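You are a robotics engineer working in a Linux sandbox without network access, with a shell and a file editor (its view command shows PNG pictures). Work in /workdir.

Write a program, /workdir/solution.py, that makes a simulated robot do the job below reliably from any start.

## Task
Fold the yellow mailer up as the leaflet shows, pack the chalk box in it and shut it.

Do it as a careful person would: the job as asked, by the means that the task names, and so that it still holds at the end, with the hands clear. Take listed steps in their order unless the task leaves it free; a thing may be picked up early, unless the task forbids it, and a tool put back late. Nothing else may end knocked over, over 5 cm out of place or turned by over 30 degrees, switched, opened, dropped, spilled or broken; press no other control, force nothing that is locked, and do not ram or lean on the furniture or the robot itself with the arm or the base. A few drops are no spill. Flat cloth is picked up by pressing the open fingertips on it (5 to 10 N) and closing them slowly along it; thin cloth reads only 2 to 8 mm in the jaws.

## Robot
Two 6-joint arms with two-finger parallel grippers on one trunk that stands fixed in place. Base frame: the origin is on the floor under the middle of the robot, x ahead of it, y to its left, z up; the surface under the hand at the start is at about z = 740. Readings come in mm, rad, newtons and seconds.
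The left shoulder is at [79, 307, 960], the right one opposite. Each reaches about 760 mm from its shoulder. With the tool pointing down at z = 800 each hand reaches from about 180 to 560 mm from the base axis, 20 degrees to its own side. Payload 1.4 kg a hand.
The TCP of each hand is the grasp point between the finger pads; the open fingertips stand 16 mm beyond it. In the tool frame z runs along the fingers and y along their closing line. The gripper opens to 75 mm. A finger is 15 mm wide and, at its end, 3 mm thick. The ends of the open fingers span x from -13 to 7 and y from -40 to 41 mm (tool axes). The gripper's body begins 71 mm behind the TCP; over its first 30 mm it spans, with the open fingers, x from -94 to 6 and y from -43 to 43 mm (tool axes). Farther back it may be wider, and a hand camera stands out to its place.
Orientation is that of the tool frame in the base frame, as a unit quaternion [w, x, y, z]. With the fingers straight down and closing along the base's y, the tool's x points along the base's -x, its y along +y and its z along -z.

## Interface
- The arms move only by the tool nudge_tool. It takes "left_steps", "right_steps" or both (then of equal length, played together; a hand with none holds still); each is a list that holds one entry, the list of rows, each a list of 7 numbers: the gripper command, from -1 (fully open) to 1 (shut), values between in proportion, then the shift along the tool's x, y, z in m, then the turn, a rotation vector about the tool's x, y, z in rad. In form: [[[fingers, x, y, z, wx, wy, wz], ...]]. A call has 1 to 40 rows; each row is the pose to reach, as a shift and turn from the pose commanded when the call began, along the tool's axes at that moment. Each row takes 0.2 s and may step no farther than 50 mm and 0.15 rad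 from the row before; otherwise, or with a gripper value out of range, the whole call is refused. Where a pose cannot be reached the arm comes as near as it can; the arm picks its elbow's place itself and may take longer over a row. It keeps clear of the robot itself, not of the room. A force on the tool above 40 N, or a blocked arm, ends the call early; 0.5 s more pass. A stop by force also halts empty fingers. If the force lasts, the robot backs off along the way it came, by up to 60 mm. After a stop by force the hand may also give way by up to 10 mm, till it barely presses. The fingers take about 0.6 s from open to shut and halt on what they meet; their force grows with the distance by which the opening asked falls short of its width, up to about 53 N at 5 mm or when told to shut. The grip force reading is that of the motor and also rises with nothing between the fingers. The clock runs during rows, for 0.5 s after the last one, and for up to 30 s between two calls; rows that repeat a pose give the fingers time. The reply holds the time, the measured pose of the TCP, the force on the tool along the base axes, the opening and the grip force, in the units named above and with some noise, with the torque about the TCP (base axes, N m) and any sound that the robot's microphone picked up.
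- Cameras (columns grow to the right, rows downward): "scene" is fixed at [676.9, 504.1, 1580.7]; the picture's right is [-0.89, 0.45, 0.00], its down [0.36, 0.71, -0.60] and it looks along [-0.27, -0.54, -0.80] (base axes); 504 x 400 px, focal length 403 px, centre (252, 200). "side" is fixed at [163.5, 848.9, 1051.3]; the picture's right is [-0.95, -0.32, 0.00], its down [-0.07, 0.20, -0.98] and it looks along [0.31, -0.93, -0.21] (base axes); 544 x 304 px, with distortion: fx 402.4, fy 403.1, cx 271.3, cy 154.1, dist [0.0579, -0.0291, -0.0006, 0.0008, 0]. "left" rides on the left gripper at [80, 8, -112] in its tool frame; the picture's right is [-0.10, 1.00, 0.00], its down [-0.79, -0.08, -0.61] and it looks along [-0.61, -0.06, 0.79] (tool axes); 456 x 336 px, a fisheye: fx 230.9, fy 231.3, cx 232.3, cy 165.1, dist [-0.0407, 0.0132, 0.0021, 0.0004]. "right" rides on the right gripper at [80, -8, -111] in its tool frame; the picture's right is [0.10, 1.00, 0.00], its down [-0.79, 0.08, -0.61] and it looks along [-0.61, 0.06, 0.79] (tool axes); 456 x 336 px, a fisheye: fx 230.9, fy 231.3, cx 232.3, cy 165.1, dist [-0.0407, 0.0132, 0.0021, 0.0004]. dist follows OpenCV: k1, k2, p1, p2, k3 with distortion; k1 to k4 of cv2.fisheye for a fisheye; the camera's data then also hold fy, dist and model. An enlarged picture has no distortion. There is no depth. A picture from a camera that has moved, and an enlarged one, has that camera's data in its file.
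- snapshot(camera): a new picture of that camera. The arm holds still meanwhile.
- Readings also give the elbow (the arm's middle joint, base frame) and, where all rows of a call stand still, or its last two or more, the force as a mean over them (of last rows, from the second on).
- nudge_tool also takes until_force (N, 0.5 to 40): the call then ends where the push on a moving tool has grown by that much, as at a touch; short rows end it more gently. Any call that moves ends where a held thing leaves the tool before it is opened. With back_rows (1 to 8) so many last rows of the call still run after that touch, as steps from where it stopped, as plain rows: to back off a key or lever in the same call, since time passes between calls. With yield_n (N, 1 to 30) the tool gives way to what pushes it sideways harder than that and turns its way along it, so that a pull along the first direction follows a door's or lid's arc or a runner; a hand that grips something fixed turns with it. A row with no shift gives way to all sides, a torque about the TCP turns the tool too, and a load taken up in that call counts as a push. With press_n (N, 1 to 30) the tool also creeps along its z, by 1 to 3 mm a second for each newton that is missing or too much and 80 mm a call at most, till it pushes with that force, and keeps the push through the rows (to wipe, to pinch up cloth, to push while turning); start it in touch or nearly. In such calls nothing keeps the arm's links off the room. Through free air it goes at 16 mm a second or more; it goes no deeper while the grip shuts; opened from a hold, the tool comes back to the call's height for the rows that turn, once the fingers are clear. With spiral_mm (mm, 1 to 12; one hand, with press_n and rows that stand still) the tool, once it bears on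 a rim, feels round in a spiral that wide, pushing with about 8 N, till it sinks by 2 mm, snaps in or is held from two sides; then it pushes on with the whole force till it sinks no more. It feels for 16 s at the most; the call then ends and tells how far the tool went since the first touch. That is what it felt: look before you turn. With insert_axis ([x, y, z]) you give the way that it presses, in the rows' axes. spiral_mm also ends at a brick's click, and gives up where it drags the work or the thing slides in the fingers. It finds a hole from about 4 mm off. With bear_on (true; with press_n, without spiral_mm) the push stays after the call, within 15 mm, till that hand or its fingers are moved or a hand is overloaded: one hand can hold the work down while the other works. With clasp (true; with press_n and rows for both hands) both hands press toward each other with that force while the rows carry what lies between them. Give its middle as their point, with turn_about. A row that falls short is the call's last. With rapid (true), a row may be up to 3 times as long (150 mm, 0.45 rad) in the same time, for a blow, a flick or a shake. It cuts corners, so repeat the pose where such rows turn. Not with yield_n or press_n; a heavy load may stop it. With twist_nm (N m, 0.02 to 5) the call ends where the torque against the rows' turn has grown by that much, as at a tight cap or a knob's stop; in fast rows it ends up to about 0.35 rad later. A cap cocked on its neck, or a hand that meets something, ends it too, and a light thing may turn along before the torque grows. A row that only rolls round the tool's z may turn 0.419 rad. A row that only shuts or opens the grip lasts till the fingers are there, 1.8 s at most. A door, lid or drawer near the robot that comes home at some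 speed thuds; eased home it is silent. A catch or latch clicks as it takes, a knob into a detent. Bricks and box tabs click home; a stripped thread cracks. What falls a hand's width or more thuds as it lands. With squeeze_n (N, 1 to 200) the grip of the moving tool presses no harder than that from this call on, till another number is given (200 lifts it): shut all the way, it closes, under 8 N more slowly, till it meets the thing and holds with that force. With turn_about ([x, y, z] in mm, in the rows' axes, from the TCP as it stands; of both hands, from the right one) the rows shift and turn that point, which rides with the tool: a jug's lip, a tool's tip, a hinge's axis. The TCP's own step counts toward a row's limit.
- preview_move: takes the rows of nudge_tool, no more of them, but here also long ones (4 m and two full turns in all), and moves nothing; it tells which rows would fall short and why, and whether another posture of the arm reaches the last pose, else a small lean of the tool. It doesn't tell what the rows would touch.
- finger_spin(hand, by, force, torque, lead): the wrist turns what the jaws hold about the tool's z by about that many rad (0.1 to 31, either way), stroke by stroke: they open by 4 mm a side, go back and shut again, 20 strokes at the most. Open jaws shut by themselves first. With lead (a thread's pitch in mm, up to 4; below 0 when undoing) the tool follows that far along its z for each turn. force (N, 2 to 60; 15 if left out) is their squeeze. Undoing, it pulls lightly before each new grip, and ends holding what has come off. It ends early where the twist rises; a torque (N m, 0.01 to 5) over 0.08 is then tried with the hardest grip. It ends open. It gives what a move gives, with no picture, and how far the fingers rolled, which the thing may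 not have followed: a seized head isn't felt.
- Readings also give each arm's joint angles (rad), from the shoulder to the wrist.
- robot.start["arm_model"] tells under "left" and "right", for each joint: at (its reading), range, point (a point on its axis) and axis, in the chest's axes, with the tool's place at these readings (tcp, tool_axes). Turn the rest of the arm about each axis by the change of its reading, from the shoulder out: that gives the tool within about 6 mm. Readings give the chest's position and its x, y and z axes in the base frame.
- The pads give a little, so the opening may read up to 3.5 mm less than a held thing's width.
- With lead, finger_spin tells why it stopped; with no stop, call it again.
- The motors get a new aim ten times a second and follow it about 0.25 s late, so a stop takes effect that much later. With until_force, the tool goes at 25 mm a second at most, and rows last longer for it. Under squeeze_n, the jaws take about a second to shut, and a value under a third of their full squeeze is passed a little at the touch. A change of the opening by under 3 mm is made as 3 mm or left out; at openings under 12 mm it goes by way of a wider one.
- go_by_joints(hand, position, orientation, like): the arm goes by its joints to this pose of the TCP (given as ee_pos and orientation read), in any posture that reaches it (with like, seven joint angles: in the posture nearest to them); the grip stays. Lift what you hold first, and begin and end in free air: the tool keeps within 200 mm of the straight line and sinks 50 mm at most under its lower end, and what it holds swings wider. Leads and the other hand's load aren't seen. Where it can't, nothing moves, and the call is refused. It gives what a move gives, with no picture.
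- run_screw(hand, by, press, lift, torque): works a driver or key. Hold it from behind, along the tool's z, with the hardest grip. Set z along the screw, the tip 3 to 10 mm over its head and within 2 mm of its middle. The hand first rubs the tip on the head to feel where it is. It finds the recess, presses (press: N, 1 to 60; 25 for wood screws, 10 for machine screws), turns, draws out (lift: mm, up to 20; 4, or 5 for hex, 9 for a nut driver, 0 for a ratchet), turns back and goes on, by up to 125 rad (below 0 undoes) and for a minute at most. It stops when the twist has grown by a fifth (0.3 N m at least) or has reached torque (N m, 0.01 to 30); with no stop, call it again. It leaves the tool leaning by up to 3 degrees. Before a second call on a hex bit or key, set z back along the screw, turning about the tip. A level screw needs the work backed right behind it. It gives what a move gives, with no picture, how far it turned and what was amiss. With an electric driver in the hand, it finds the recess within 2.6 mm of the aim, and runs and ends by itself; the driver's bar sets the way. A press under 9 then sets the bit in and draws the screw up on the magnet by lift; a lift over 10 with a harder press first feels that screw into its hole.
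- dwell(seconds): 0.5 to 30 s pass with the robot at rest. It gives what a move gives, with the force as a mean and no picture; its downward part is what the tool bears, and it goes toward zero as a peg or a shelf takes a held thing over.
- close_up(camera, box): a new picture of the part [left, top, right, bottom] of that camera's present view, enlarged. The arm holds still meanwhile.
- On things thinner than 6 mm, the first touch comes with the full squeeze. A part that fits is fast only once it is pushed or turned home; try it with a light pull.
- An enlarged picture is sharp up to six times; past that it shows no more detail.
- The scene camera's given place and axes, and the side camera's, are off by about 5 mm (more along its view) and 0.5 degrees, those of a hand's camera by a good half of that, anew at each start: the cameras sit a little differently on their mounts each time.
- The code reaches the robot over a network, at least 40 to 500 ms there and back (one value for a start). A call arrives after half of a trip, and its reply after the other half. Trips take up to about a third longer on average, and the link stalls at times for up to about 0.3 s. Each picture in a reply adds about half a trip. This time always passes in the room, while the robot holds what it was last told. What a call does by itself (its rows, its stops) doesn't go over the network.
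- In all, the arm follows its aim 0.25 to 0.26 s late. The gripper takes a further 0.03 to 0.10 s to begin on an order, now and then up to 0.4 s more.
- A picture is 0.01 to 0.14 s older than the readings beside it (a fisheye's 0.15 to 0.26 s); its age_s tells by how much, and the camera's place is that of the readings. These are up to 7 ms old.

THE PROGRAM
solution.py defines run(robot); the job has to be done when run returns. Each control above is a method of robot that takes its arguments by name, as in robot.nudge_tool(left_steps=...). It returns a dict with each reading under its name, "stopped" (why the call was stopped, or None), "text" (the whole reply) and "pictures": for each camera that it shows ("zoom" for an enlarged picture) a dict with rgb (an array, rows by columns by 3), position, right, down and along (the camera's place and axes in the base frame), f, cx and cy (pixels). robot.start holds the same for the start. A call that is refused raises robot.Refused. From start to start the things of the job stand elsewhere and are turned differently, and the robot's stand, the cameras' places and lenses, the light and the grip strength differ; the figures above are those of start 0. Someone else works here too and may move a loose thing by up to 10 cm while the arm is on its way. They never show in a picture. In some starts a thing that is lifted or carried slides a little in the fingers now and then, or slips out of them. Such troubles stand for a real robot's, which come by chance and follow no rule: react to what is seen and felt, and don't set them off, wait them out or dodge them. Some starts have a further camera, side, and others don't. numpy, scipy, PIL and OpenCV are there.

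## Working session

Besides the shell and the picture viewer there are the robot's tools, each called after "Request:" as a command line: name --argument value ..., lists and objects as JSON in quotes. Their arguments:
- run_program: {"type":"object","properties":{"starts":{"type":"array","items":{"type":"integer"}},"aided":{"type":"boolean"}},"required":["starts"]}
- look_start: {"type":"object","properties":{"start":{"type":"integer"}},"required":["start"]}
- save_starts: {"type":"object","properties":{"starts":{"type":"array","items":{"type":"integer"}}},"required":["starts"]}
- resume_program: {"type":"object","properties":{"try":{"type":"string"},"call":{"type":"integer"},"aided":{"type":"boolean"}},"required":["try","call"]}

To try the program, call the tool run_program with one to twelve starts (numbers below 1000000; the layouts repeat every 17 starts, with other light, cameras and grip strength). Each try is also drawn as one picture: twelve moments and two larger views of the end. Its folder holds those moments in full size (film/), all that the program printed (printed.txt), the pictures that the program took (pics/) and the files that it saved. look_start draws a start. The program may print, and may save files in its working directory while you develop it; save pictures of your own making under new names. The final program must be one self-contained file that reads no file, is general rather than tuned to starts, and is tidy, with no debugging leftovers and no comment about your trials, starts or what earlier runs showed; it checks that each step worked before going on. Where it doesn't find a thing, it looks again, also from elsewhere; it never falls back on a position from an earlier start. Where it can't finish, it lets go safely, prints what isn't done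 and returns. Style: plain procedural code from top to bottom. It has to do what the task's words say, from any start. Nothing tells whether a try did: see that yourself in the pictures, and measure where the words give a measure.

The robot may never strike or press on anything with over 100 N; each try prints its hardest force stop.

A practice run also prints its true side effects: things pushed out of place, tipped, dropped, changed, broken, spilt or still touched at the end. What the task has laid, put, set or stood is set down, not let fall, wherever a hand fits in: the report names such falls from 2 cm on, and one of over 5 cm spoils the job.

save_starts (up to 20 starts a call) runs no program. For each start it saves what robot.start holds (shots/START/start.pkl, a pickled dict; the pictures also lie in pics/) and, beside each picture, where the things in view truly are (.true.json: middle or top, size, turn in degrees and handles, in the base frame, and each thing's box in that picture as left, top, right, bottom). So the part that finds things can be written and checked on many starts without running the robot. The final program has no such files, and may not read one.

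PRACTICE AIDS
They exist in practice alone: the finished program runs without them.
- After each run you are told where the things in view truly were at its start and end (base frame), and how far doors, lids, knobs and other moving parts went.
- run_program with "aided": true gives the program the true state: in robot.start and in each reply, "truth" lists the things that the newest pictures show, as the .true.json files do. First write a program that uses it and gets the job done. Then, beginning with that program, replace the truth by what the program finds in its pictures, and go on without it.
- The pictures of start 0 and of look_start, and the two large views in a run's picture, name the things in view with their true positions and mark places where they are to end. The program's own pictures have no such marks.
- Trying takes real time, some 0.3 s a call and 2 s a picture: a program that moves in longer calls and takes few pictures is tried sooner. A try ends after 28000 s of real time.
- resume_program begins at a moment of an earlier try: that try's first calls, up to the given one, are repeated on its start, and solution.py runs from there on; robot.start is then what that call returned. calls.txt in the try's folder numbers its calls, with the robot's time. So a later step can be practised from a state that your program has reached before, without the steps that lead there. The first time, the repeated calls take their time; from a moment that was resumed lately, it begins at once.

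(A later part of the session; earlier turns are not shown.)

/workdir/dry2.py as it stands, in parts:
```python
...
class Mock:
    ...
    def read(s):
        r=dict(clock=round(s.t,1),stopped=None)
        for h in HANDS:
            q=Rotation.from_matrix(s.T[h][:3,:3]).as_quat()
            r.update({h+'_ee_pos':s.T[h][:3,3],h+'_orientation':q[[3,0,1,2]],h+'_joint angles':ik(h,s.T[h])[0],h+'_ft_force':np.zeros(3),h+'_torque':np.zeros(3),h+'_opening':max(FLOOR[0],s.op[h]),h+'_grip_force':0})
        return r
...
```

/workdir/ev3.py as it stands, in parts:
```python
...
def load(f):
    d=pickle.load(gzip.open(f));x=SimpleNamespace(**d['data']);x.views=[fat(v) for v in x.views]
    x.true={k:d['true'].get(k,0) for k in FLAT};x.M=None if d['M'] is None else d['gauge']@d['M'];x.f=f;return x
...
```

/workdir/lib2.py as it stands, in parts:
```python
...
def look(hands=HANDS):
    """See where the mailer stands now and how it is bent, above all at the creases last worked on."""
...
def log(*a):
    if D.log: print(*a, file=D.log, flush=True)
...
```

```bash
cd /workdir; for s in 27 33; do sed -n '/== fold_front_wall/,$p' runs/067_start$s/log.txt | grep -v -E "chalk now|hold \||left the" | cut -c1-150 | head -42; echo -----; done
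```

```text
== fold_front_wall call 236 t 581 real 1663
602 look16 q0.87 M[362 46] 87 err[1.9 1.1] 0.1 
643 front held | L[8 43 0] F[-1 -2 25] | R[-27 -31 2] F[1 -3 -1] | front=39
659 look17 q0.95 M[361 45] 86 err[0.9 1.2] -0.1 
659 SETBACK the front wall is not upright | L[174 77 171] F[-1 -1 1] | R[7 68 171] F[0 -1 -1]
675 look18 q0.95 M[361 45] 86 err[0.1 1.7] -0.2 
695 look19 q0.93 M[362 46] 86 err[1.4 0.8] -0.0 
734 front held | L[8 45 0] F[-1 -1 24] | R[-20 -36 13] F[-1 0 8] | front=158 lfe=-63 rfe=-63
751 look20 q0.92 M[361 45] 86 err[0.3 1.4] -0.1 | front=95 lfe=-36 rfe=-36
== fold_back_wall call 322 t 751 real 2042
779 look21 q0.90 M[362 44] 86 err[-0.8 0.9] -0.2 
795 lifted | L[38 26 179] F[1 -2 1] | R[0 -18 0] F[2 -1 22] | back=85 flap=25 lid=10
824 back 132 | L[36 27 27] F[4 0 2] | R[-1 -18 0] F[1 -1 23] | back=123 flap=22 lid=-7
836 look22 q0.84 M[359 45] 86 err[0.9 2.6] -0.0 flap:21/17 | back=68 flap=17 lid=0
856 fenced | L[83 25 31] F[0 0 0] | R[-70 21 11] F[0 0 16] op22.8
884 back held | L[15 22 16] F[1 2 6] | R[-70 21 11] F[0 -1 16] op22.8 | back=144 front=110 lbe=-7 rbe=-7
899 look23 q0.84 M[358 35] 84 err[1.2 1.7] -0.1 lw:4/0 flap:22/17 | back=85 front=95 lbe=-1 rbe=-1
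== fold_ears left call 391 t 899 real 2367
   mailer now [427.   6.] -1
940 look24 q0.92 M[421 10] -0 err[-1.3 1.3] 0.1 | back=82 front=91
963 look25 q0.88 M[421 8] -0 err[-1.1 -0.6] -0.1 
981 left back ear held | L[36 61 7] F[0 1 4] | lbe=149
996 look26 q0.88 M[421 8] -0 err[-0.7 0.1] -0.2 lfe:-40/-36 | back=78 lbe=88
1019 left front ear held | L[-37 61 7] F[-5 1 2] | front=88 lfe=155
1035 look27 q0.88 M[421 8] -1 err[-0.7 -0.1] -0.4 lfe:84/92 | lfe=92
1044 look28 q0.91 M[421 8] -0 err[-1.1 -0.3] -0.3 lfe:89/92
== fold_ears right call 451 t 1044 real 2646
1062 look29 q0.89 M[420 10] -0 err[-1.5 1.8] -0.0 
1079 right back ear held | R[33 -59 7] F[-1 -1 1] | back=81 rbe=148
1094 look30 q0.88 M[420 10] -0 err[-1. 1.6] 0.1 | back=75 rbe=88
1116 right front ear held | R[-33 -59 8] F[1 0 -1] | rfe=156
1132 look31 q0.88 M[420 11] 0 err[-1.5 1.8] -0.0 rfe:82/93 | rfe=93
1143 look32 q0.91 M[420 10] 0 err[-1.2 1.5] 0.1 rfe:85/93
== fold_side_wall left call 499 t 1143 real 2843
1162 look33 q0.87 M[421 9] -0 err[-0.5 -0.2] -0.1 rfe:85/93
1178 raised | L[-19 99 43] F[0 1 1] | R[-29 -47 1] F[1 0 24] | li=25 lo=86
1194 ridge | L[-20 86 28] F[2 2 26] op42.2 | back=77 lbe=94 li=65 lo=90 lt=52
1201 rolled | L[-18 74 44] F[-3 2 2] op39.9 | li=74 lt=39
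1207 pinched | L[-15 91 25] F[1 -1 0] op5.6 | back=80 lbe=90 lfe=90 li=124 lt=54
1213 dragged | L[-16 88 21] F[2 -3 23] op5.9 | back=82
1226 look34 q0.85 M[420 9] 0 err[-0.2 0.1] 0.1 lt:92/31 li:90/73 ri:19/23 | lbe=88 li=73 lo=52 lt=31
1226 SETBACK the left side wall is not locked | L[-47 50 249] F[-1 1 -1] | R[-48 -120 247] F[-2 1 -1]
-----
== fold_front_wall call 198 t 488 real 1471
509 look13 q0.93 M[368 40] 88 err[1.5 0.2] -0.1 
547 front held | L[8 43 2] F[0 0 26] | R[-25 -34 7] F[0 -1 0] | front=34
562 look14 q0.96 M[367 39] 88 err[1.6 1.2] -0.0 flap:26/20
562 SETBACK the front wall is not upright | L[178 72 174] F[0 -1 0] | R[8 68 174] F[0 0 -1]
577 look15 q0.96 M[368 39] 88 err[0.9 0.8] -0.1 flap:26/20
597 look16 q0.95 M[368 40] 88 err[1.8 0.3] 0.1 flap:23/20
636 front held | L[9 45 2] F[1 0 26] | R[-18 -37 12] F[-1 0 10] | front=162 lfe=-75 rfe=-75
651 look17 q0.94 M[367 38] 88 err[0.4 1.3] -0.0 flap:24/20 | front=97 lfe=-43 rfe=-43
== fold_back_wall call 285 t 651 real 1862
678 look18 q0.93 M[368 38] 88 err[-0.1 0.3] 0.1 front:93/90
693 lifted | L[38 24 179] F[0 -2 0] | R[0 -20 3] F[0 -1 24] | back=85 flap=25 lid=10
721 back 132 | L[35 24 29] F[3 0 2] | R[0 -19 3] F[0 0 25] | back=124 flap=17 lid=-7
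733 look19 q0.85 M[365 39] 88 err[1.2 2.3] 0.1 lid:-4/0 flap:24/17 | back=69 lid=-0
751 fenced | L[81 24 32] F[-1 1 1] | R[-68 21 14] F[-2 0 17] op22.7
777 back held | L[12 18 17] F[1 1 7] | R[-68 22 13] F[-1 2 17] op22.7 | back=145 front=112 lbe=-10 rbe=-10
792 look20 q0.88 M[367 27] 87 err[1.3 1.5] 0.3 lid:-3/0 lw:3/0 flap:25/17 | back=84 front=97 lbe=-1 rbe=-1
== fold_ears left call 353 t 792 real 2192
   mailer now [411.  10.] 0
831 look21 q0.92 M[420 11] 0 err[-0.9 1. ] 0.2 flap:20/17 | back=82 front=91
849 look22 q0.88 M[421 10] 0 err[-0.8 -0. ] 0.2 
865 left back ear held | L[34 61 7] F[-2 1 1] | lbe=147
880 look23 q0.89 M[420 10] 0 err[-1.1 0.2] -0.0 | back=79 lbe=87
905 left front ear held | L[-34 60 8] F[-1 1 0] | lfe=155
921 look24 q0.90 M[421 10] -0 err[-0.6 0.1] -0.1 | lfe=92
930 look25 q0.91 M[421 10] 0 err[-0.7 0.2] 0.1 
== fold_ears right call 413 t 930 real 2508
949 look26 q0.89 M[421 12] -0 err[-0.9 1.4] -0.1 
965 right back ear held | R[34 -60 6] F[-1 -1 1] | back=82 rbe=147
981 look27 q0.88 M[421 12] 0 err[-0.7 1.5] 0.0 | back=77 front=88 rbe=88
1003 right front ear held | R[-33 -59 8] F[1 0 0] | front=90 rfe=157
1019 look28 q0.88 M[421 12] 0 err[-1.1 1.7] 0.1 | rfe=94
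1028 look29 q0.92 M[421 11] 1 err[-0.7 0.8] 0.1 
== fold_side_wall left call 461 t 1028 real 2712
1045 look30 q0.88 M[421 10] 0 err[-0.9 -0.2] -0.1 
1058 raised | L[-19 97 43] F[0 1 -1] | R[-28 -51 3] F[0 0 23] | li=26 lo=87
1075 ridge | L[-23 85 31] F[1 0 26] op42.2 | back=79 lbe=95 lfe=99 li=60 lo=91 lt=58
1081 rolled | L[-18 74 42] F[-1 2 0] op40.0 | lbe=92 lfe=92 li=71 lt=44
1088 pinched | L[-15 92 24] F[1 -1 1] op5.4 | back=82 lbe=90 lfe=90 li=124 lt=55
1093 dragged | L[-16 92 20] F[1 -2 25] op5.7
1104 look31 q0.86 M[421 11] 0 err[-0.3 0.5] 0.1 lfe:93/90 lt:91/33 li:90/73 | lbe=87 li=73 lo=52 lt=33
1104 SETBACK the left side wall is not locked | L[-51 49 247] F[-1 -1 -1] | R[-50 -116 251] F[2 1 0]
-----
```

```bash
cd /workdir; cat > tab.py <<'E'
import sys,re,glob
for f in sorted(glob.glob(f'runs/{sys.argv[1]}_start*/log.txt')):
    st={};o=[]
    for l in open(f):
        for k,v in re.findall(r'(\w+)=(-?\d+)',l): st[k]=int(v)
        g=lambda *k:'/'.join(str(st.get(x,0)) for x in k)
        if 'front held' in l: o.append('F'+g('front'))
        if 'back 132' in l: o.append('b'+g('back'))
        if 'back held' in l: o.append('B'+g('back')+'(f'+g('front')+')'+re.search(r'L\[[^]]*\]',l)[0])
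        if '== fold_ears left' in l: o.append('set'+g('front','back'))
        if '== fold_side_wall left' in l: o.append('eared'+g('front','back')+' e'+g('lfe','lbe','rfe','rbe'))
        if ' ridge |' in l: o.append('R'+(g('lt','li') if '| L[' in l else g('rt','ri')))
        if ' tabs |' in l: o.append('T')
    print(f.split('/')[1][9:],' '.join(o[:14]))
E
python3 tab.py 067; python3 tab.py 062 | grep eared
```

```text
18 F162 b122 B139(f122)L[16 22 14] B152(f99)L[10 21 17] set97/91 eared89/87 e90/88/89/90 R100/39 R100/36
19 F151 b126 B148(f98)L[11 19 18] set91/88 eared88/85 e90/86/88/91 R103/50 R94/41
21 F150 b121 B150(f100)L[12 22 19] set90/90 eared85/86 e90/87/90/89 R100/42 R90/37 R63/58
26 F150 b124 B150(f98)L[11 17 18] set90/90 eared86/86 e89/87/88/90 R103/54 R100/42
27 F39 F158 b123 B144(f110)L[15 22 16] set95/85 eared88/75 e92/88/93/88 R52/65 R36/86 R40/82 R24/98 R31/92
28 F151 b126 B149(f97)L[12 21 18] set90/89 eared86/85 e88/87/89/89 R101/46 R101/45
30 F150 b123 B148(f100)L[13 23 18] set90/88 eared86/84 e88/88/89/89 R100/46 R100/42
31 F148 b121 B147(f100)L[14 22 17] set89/88 eared85/84 e86/90/90/87 R100/52 R100/44
32 F152 b122 B147(f102)L[12 19 18] set91/88 eared87/84 e89/87/88/87 R101/50 R101/40
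33 F34 F162 b124 B145(f112)L[12 18 17] set97/84 eared90/77 e92/87/94/88 R58/60 R45/78 R33/88 R36/86 R42/81
34 F153 b125 B149(f100)L[11 21 19] set92/89 eared88/85 e88/89/88/91 R88/33 R93/39
37 F148 b126 B150(f97)L[12 22 18] set89/90 eared83/86 e87/90/90/89 R99/48 R100/44
11 F152 b125 B149(f88)L[14 20 18] set88/89 eared86/86 e87/87/88/89 R103/44 R100/42
20 F150 b125 B99(f93)L[39 24 0] b125 B96(f92)L[40 23 -1] b125 B154(f87)L[12 21 15] set87/94 eared84/88 e92/90/89/90 R92/37 R101/23
6 F160 b128 B151(f93)L[13 21 20] set93/90 eared89/87 e89/88/90/90 R101/48 R100/42
7 F156 b123 B149(f90)L[12 20 19] set90/88 eared88/85 e89/87/92/87 R101/48 R100/42
```

```bash
cd /workdir; python3 - <<'E'
import re,glob,gzip,pickle
for f in sorted(glob.glob('runs/067_start*/log.txt')):
    t=open(f).read();i=t.index('== fold_ears left');j=t.index('== fold_side_wall left')
    ns=[int(re.findall(r'look(\d+) ',t[:i])[-1])]+[int(n) for n in re.findall(r'look(\d+) ',t[i:j])]
    o=[]
    for n in ns:
        d=pickle.load(gzip.open(f[:-7]+f'look{n:03d}.pkl'));a=d['data']['seen'][2];c=d['data']['changed']
        o.append(((''.join(w[0] for w in c[0].split())+':') if len(c)==1 else '')+f"{d['true']['front']:.0f}/{d['true']['back']:.1f}")
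        if n==ns[0]: o[-1]+=f"(seen {a['front']:.0f}/{a['back']:.1f})"
    print(f[14:-8],' '.join(o))
E
```

```text
18 97/91.3(seen 97/92.8) 91/89.1 91/88.3 lbe:89/86.8 lfe:91/86.6 90/86.5 90/86.5 rbe:89/87.7 rfe:90/87.2 90/87.2
19 91/88.4(seen 90/89.8) 91/87.0 91/87.0 lbe:88/84.7 lfe:86/84.5 86/84.5 86/84.5 rbe:86/84.8 rfe:86/84.5 86/84.5
21 90/90.0(seen 89/91.3) 90/88.7 90/88.4 lbe:87/86.0 lfe:85/85.9 85/85.9 85/85.9 rbe:85/85.1 rfe:86/84.9 86/84.9
26 90/89.9(seen 91/91.0) 90/88.7 90/88.2 lbe:87/86.0 lfe:84/86.0 84/86.0 84/86.0 rbe:84/85.6 rfe:86/85.3 86/85.3
27 95/84.8(seen 93/86.4) 91/82.4 91/82.4 lbe:91/77.5 lfe:88/77.5 88/77.5 88/77.5 rbe:87/75.1 rfe:89/75.0 89/75.0
28 90/89.0(seen 91/89.9) 90/88.2 90/88.2 lbe:88/84.9 lfe:86/84.6 86/84.6 86/84.6 rbe:86/85.8 rfe:86/85.2 86/85.1
30 90/88.3(seen 90/89.7) 90/86.9 90/86.9 lbe:88/84.3 lfe:85/83.9 85/83.9 85/83.9 rbe:85/84.5 rfe:84/84.4 84/84.4
31 89/87.6(seen 88/89.3) 89/86.2 89/86.2 lbe:89/84.0 lfe:85/83.7 85/83.7 85/83.7 rbe:85/84.0 rfe:84/83.8 84/83.8
32 91/87.6(seen 91/89.4) 91/86.1 91/86.1 lbe:89/84.4 lfe:86/84.2 86/84.2 86/84.2 rbe:86/84.7 rfe:86/84.3 86/84.3
33 97/84.5(seen 98/86.0) 91/82.3 91/82.3 lbe:91/79.2 lfe:90/79.1 90/79.1 90/79.1 rbe:88/76.7 rfe:90/76.7 90/76.6
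34 92/89.2(seen 92/89.9) 90/88.3 90/87.5 lbe:90/85.3 lfe:88/85.2 88/85.2 88/85.2 rbe:88/85.5 rfe:88/84.7 88/84.7
37 89/89.7(seen 89/90.6) 89/87.7 88/87.7 lbe:88/85.5 lfe:84/85.2 84/85.2 84/85.2 rbe:84/86.0 rfe:83/85.6 83/85.6
```

```bash
cd /workdir; cat > nips.py <<'E'
import re,glob,sys
for run in sys.argv[1:]:
  for f in sorted(glob.glob(f'runs/{run}_start*/log.txt')):
    t=open(f).read();i=t.index('== raise_front_edge');j=t.index('== fold_front_wall')
    o=[];st={}
    for l in t[i:j].split('\n'):
        for k,v in re.findall(r'(\w+)=(-?\d+)',l): st[k]=int(v)
        if l.startswith('== raise'): k0='front' if 'front' in l else 'flap'
        m=re.search(r'nip (\w+) \| L\[(\S+) (\S+) (\S+)\] F\[(\S+) (\S+) (\S+)\] op(\S+)',l)
        if m: o.append((f'\n   {k0:5} ' if m[1]=='shut' else '')+f"[{m[2]},{m[3]},{m[4]} F{m[5]},{m[7]} op{float(m[8]):.0f} {st.get(k0,0)}]")
        if re.search(r'look\d+ ',l) and o and o[-1][-1]==']': o.append(f'-> {st.get(k0,0)}')
        if 'STOP' in l: o.append('STOP40' if '40 N' in l else 'left')
    print(f[5:-8],' '.join(o))
E
python3 nips.py 067
```

```text
067_start18 
   front [-23,0,-1 F-1,25 op62 0] [-8,1,6 F-5,26 op38 0] -> 0 
   front [-21,-2,-2 F-1,25 op63 0] [-18,-1,10 F-6,26 op60 24] [-8,0,11 F-6,25 op39 14] -> 14 
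   flap  [-14,1,-1 F0,26 op67 0] [-3,-1,6 F-1,24 op46 6] -> 6 
   flap  [-14,3,-1 F-1,26 op64 6] [-10,2,9 F-3,25 op60 33] [-9,0,16 F-8,25 op57 48] -> 21
067_start19 
   front [-19,-1,1 F0,26 op68 0] [-15,0,12 F-4,27 op66 26] [-11,2,17 F-8,27 op63 44] -> 22 
   flap  [-15,1,-1 F-1,25 op64 0] [-11,-1,10 F-5,27 op63 26] [-9,-1,17 F-6,26 op60 43] -> 20
067_start21 
   front [-20,-4,3 F0,28 op67 0] [-16,-4,13 F-4,28 op65 26] STOP40 
   front [-21,-4,3 F0,27 op64 8] [-18,-6,14 F-6,27 op62 35] [-11,-2,16 F-4,29 op59 51] -> 26 
   flap  [-14,1,2 F-1,27 op66 0] [0,-1,9 F-2,26 op42 0] -> 0 
   flap  [-17,0,2 F0,28 op63 0] [-5,-1,9 F2,24 op44 5] -> 5 
   flap  [-15,3,2 F-1,27 op60 5] [-13,2,12 F-4,26 op59 28] [-11,0,19 F-8,26 op56 44] -> 20
067_start26 
   front [-20,-1,2 F0,26 op68 0] [-7,-1,10 F-2,28 op45 2] -> 2 
   front [-21,-1,2 F1,27 op67 2] [-17,-3,13 F-3,28 op65 29] [-12,-1,17 F-5,28 op62 46] -> 22 
   flap  [-13,1,1 F1,26 op67 0] [-9,0,12 F-4,27 op65 26] [-8,-2,18 F-5,28 op60 43] -> 20
067_start27 
   front [-27,1,-2 F-2,23 op53 0] [-12,2,4 F-7,25 op23 0] -> 0 
   front [-25,1,-2 F-1,25 op59 0] [-8,1,4 F-7,24 op25 0] -> 0 
   front [-20,-1,-2 F-3,24 op66 0] [-18,0,10 F-7,27 op64 27] [-12,3,16 F-8,24 op61 44] -> 21 
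   flap  [-15,-1,-2 F1,24 op66 0] [-9,-2,8 F-3,22 op64 26] [-8,-4,15 F-7,23 op60 42] -> 20
067_start28 
   front [-20,0,0 F0,26 op66 0] [-16,2,11 F-4,26 op63 26] [-13,2,18 F-8,26 op60 42] -> 21 
   flap  [-15,0,-1 F0,26 op64 0] [-12,-1,10 F-5,25 op62 26] [-9,-1,17 F-6,26 op60 42] -> 17
067_start30 
   front [-21,-4,1 F0,26 op66 0] [-18,-3,13 F-6,27 op64 27] [-15,-1,18 F-8,24 op58 43] -> 20 
   flap  [-14,2,0 F0,25 op66 0] [1,1,7 F-1,24 op42 0] -> 0 
   flap  [-14,2,0 F0,25 op66 0] [-10,2,11 F-3,27 op64 26] [-8,1,18 F-6,27 op61 44] -> 20
067_start31 
   front [-20,0,0 F-3,25 op67 0] [-11,2,10 F-7,24 op50 6] -> 6 
   front [-20,-1,0 F-1,26 op67 6] [-18,1,12 F-4,26 op63 32] [-16,3,19 F-9,24 op58 48] -> 22 
   flap  [-14,2,-2 F-1,25 op66 0] [-11,1,9 F-5,25 op63 25] [-10,1,16 F-7,23 op58 41] -> 18
067_start32 
   front [-18,-3,0 F-1,26 op67 0] [-15,-1,12 F-4,27 op65 27] [-11,0,17 F-7,27 op62 44] -> 21 
   flap  [-14,2,0 F-1,26 op66 0] [11,1,2 F1,24 op10 5] -> 5 
   flap  [-13,2,0 F0,26 op66 5] [-9,1,11 F-4,27 op64 31] [-7,2,17 F-5,25 op58 47] -> 23
067_start33 
   front [-22,1,1 F0,26 op61 0] [-7,2,7 F-3,25 op38 0] -> 0 
   front [-19,-1,0 F-1,26 op66 0] [-17,-1,13 F-5,26 op65 27] [-12,1,17 F-7,27 op62 44] -> 22 
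   flap  [-14,0,-1 F1,25 op66 0] [-10,-1,10 F-4,25 op62 26] [-8,-1,17 F-6,25 op59 42] -> 20
067_start34 
   front [-18,-3,1 F0,26 op68 0] [-15,-2,12 F-5,27 op66 26] [-10,-1,17 F-5,27 op63 44] -> 21 
   flap  [-15,3,1 F0,26 op66 0] [-11,1,12 F-3,27 op64 27] [-8,1,19 F-7,25 op61 44] -> 21
067_start37 
   front [-20,-1,-1 F0,26 op67 0] [-16,-1,11 F-6,27 op65 27] [-11,1,15 F-7,27 op62 44] -> 22 
   flap  [-15,2,-1 F-1,25 op66 0] [-10,2,10 F-3,24 op64 27] [-8,1,17 F-6,24 op61 43] -> 21
```

```bash
cd /workdir; sed -n '/== fold_side_wall right/,$p' runs/067_start21/log.txt | grep -v -E "chalk now|hold \||left the" | cut -c1-175 | head -62
```

```text
== fold_side_wall right call 508 t 1259 real 3134
1284 look32 q0.86 M[413 12] -4 err[-1.6 1.4] -0.1 lbe:82/90 ri:12/19 flap:21/18
1302 raised | L[-23 52 4] F[-1 1 23] | R[-18 -99 43] F[-1 0 -2] | rbe=91 ri=21 ro=90
1320 ridge | R[-21 -90 20] F[5 2 25] op42.1 | rbe=89 ri=37 ro=87 rt=90
1327 rolled | R[-21 -77 41] F[-2 -4 0] op40.0 | ri=56 ro=90 rt=58
1336 pinched | R[-17 -93 21] F[-1 1 0] op5.6 | ri=109 rt=71
KEY right hand row 14 (row 14: the arm would meet the robot's body; short by 10.0 mm and 0.035 rad)
1342 dragged | R[-19 -88 17] F[2 3 20] op6.1 | ri=102 rt=78
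1358 look33 q0.79 M[413 13] -4 err[-1.2 1.4] 0.1 lbe:82/90 rt:91/52 ri:89/63 | ri=63 ro=52 rt=52
1358 SETBACK the right side wall is not locked | L[-70 74 250] F[2 0 0] | R[-59 -94 252] F[0 0 1]
1373 look34 q0.82 M[414 13] -4 err[-1.1 2. ] -0.0 rfe:92/89 lbe:82/90 rt:41/52 ri:51/63
1395 look35 q0.78 M[413 13] -4 err[-1.6 2. ] -0.1 lbe:81/90 rt:41/52 ri:51/63
1411 raised | L[-24 53 4] F[0 1 22] | R[-18 -99 43] F[0 -4 3] | ro=90
1429 ridge | R[-24 -91 21] F[2 -1 26] op42.7 | back=88 ri=58 ro=82 rt=63
1437 rolled | R[-21 -78 40] F[-3 -3 1] op40.1 | ri=63 ro=90 rt=53
1444 pinched | R[-16 -93 21] F[3 1 0] op5.6 | ri=110 rt=70
KEY right hand row 14 (row 14: the arm would meet the robot's body; short by 9.0 mm and 0.035 rad)
KEY heard click, click
1450 dragged | R[-19 -90 16] F[2 3 20] op6.1 | ri=92 rt=88
1466 look36 q0.85 M[413 13] -4 err[-0.9 1.6] 0.2 lbe:82/90 ri:86/92 | front=89
== press_tabs_home right call 598 t 1466 real 3623
== pack_chalk call 598 t 1466 real 3623
1466 green [0. 0. 0.]
1484 over chalk [1.9 -4.4] | R[159 -179 64] F[-3 0 0] op75.1
1493 gripped | R[164 -180 8] F[9 1 0] op51.8
1501 set | R[-2 -17 19] F[-1 0 2] op51.8
1510 look37 q0.82 M[410 11] -5 err[-0.3 0.4] -0.2 lbe:82/90 rt:92/87 | back=89
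1510 green [29. 28. 32.]
== crease_wings call 617 t 1510 real 3698
   mailer now [397.    1.8] 1
1540 look38 q0.86 M[398 1] -0 err[-1. 1.3] 0.0 lbe:82/90 rt:91/87 ri:88/92
1563 wing | L[37 75 117] F[0 1 0] op1.1 | R[50 -108 115] F[2 0 0] op1.1 | lw=116 rw=18
1575 wing | L[39 102 116] F[-1 0 1] op1.1 | R[36 -77 116] F[-1 -2 -1] op1.1 | lw=50 rw=115
1588 look39 q0.86 M[402 3] -1 err[-0.3 0.7] 0.0 lbe:82/90 rt:93/87 | lw=63 rw=61
== crease_flap call 646 t 1588 real 3891
1618 flap | R[49 2 158] F[-1 1 9] op1.1 | flap=96
1631 look40 q0.85 M[402 3] -1 err[-1. 0.7] -0.1 lbe:81/90 li:85/89 rt:95/87 lw:66/63 | flap=54
== flatten_wings call 660 t 1631 real 3984
   mailer now [416. -19.] 0
1658 flat | L[54 56 106] F[1 -1 1] op2.0 | R[56 -57 110] F[-1 0 2] op35.3 | lw=172 rw=74
1668 look41 q0.83 M[405 -25] 3 err[-1.4 1.9] -0.2 lbe:82/90 li:86/89 rt:95/87 | lw=94 rw=68
1668 SETBACK the wings are not square to the lid | L[-62 116 244] F[1 0 0] | R[-72 -51 245] F[0 0 2]
1702 look42 q0.84 M[405 -26] 3 err[-1. 1.3] -0.4 lbe:82/90 li:85/89 rt:95/87
KEY right hand row 22 (row 22: joint 6 at its end (1 is at the shoulder); short by 12.0 mm and 0.087 rad)
   mailer now [412.   12.3] 2
1724 flat | L[52 57 111] F[-1 1 2] op37.8 | R[52 -51 107] F[0 0 0] op1.6 | lw=112 rw=172
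   mailer now [408.4  50.4] 5
   mailer now [276.2 -16.8] 64
1735 look43 q-0.63 M[413 -35] 6 err[45.9 -128.5] -57.5 lo:93/90 lbe:82/90 li:86/89 rt:95/87 lw:66/88 rw:90/94 | lw=88 lid=-6 rw=94
LEAN ['left wing'] True
== lower_lid call 688 t 1735 real 4287
   mailer now [231.1 295.3] 86
1790 lowered | R[-35 2 74] F[1 1 0] | lw=90 lid=-3
   mailer now [213.8   0.9] 66
1799 look44 q-0.45 M[295 -16] 69 err[18. -78.8] 3.8 flap:-4/54 | lw=88
LEAN ['flap'] True
1799 SETBACK the lid has not come down | L[98 -15 237] F[0 -2 -1] op43.7 | R[-82 -102 240] F[0 0 0]
   mailer now [207.2  85. ] 22
1837 look45 q-0.01 M[281 117] 78 err[77.4 4.3] 57.1 lo:69/90 | lid=0
LEAN ['left outer'] True
KEY right hand row 17 (row 17: the arm would meet the robot's body; short by 8.0 mm and 0.0 rad)
1886 lowered | R[27 -3 149] F[5 1 6]
```

```bash
cd /workdir && ls p/ && wc -l p/*.py && cat mk.sh
```

```text
01_geom.py
02_arm.py
03_model.py
04_vision.py
05_calib.py
06_look.py
07_chalk.py
08_blank.py
09_walls.py
10_lid.py
99_run.py
crease_flap.txt
dev.py
t1.py
  128 p/01_geom.py
  363 p/02_arm.py
  116 p/03_model.py
  203 p/04_vision.py
  110 p/05_calib.py
  118 p/06_look.py
   76 p/07_chalk.py
  158 p/08_blank.py
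  275 p/09_walls.py
  216 p/10_lid.py
   84 p/99_run.py
  112 p/dev.py
    1 p/t1.py
 1960 total
cd /workdir; cat p/[0-9]*.py p/dev.py > lib2.py; cat lib2.py p/${1:-t1}.py > solution.py; python3 -c "import ast;ast.parse(open('solution.py').read())"; date
```

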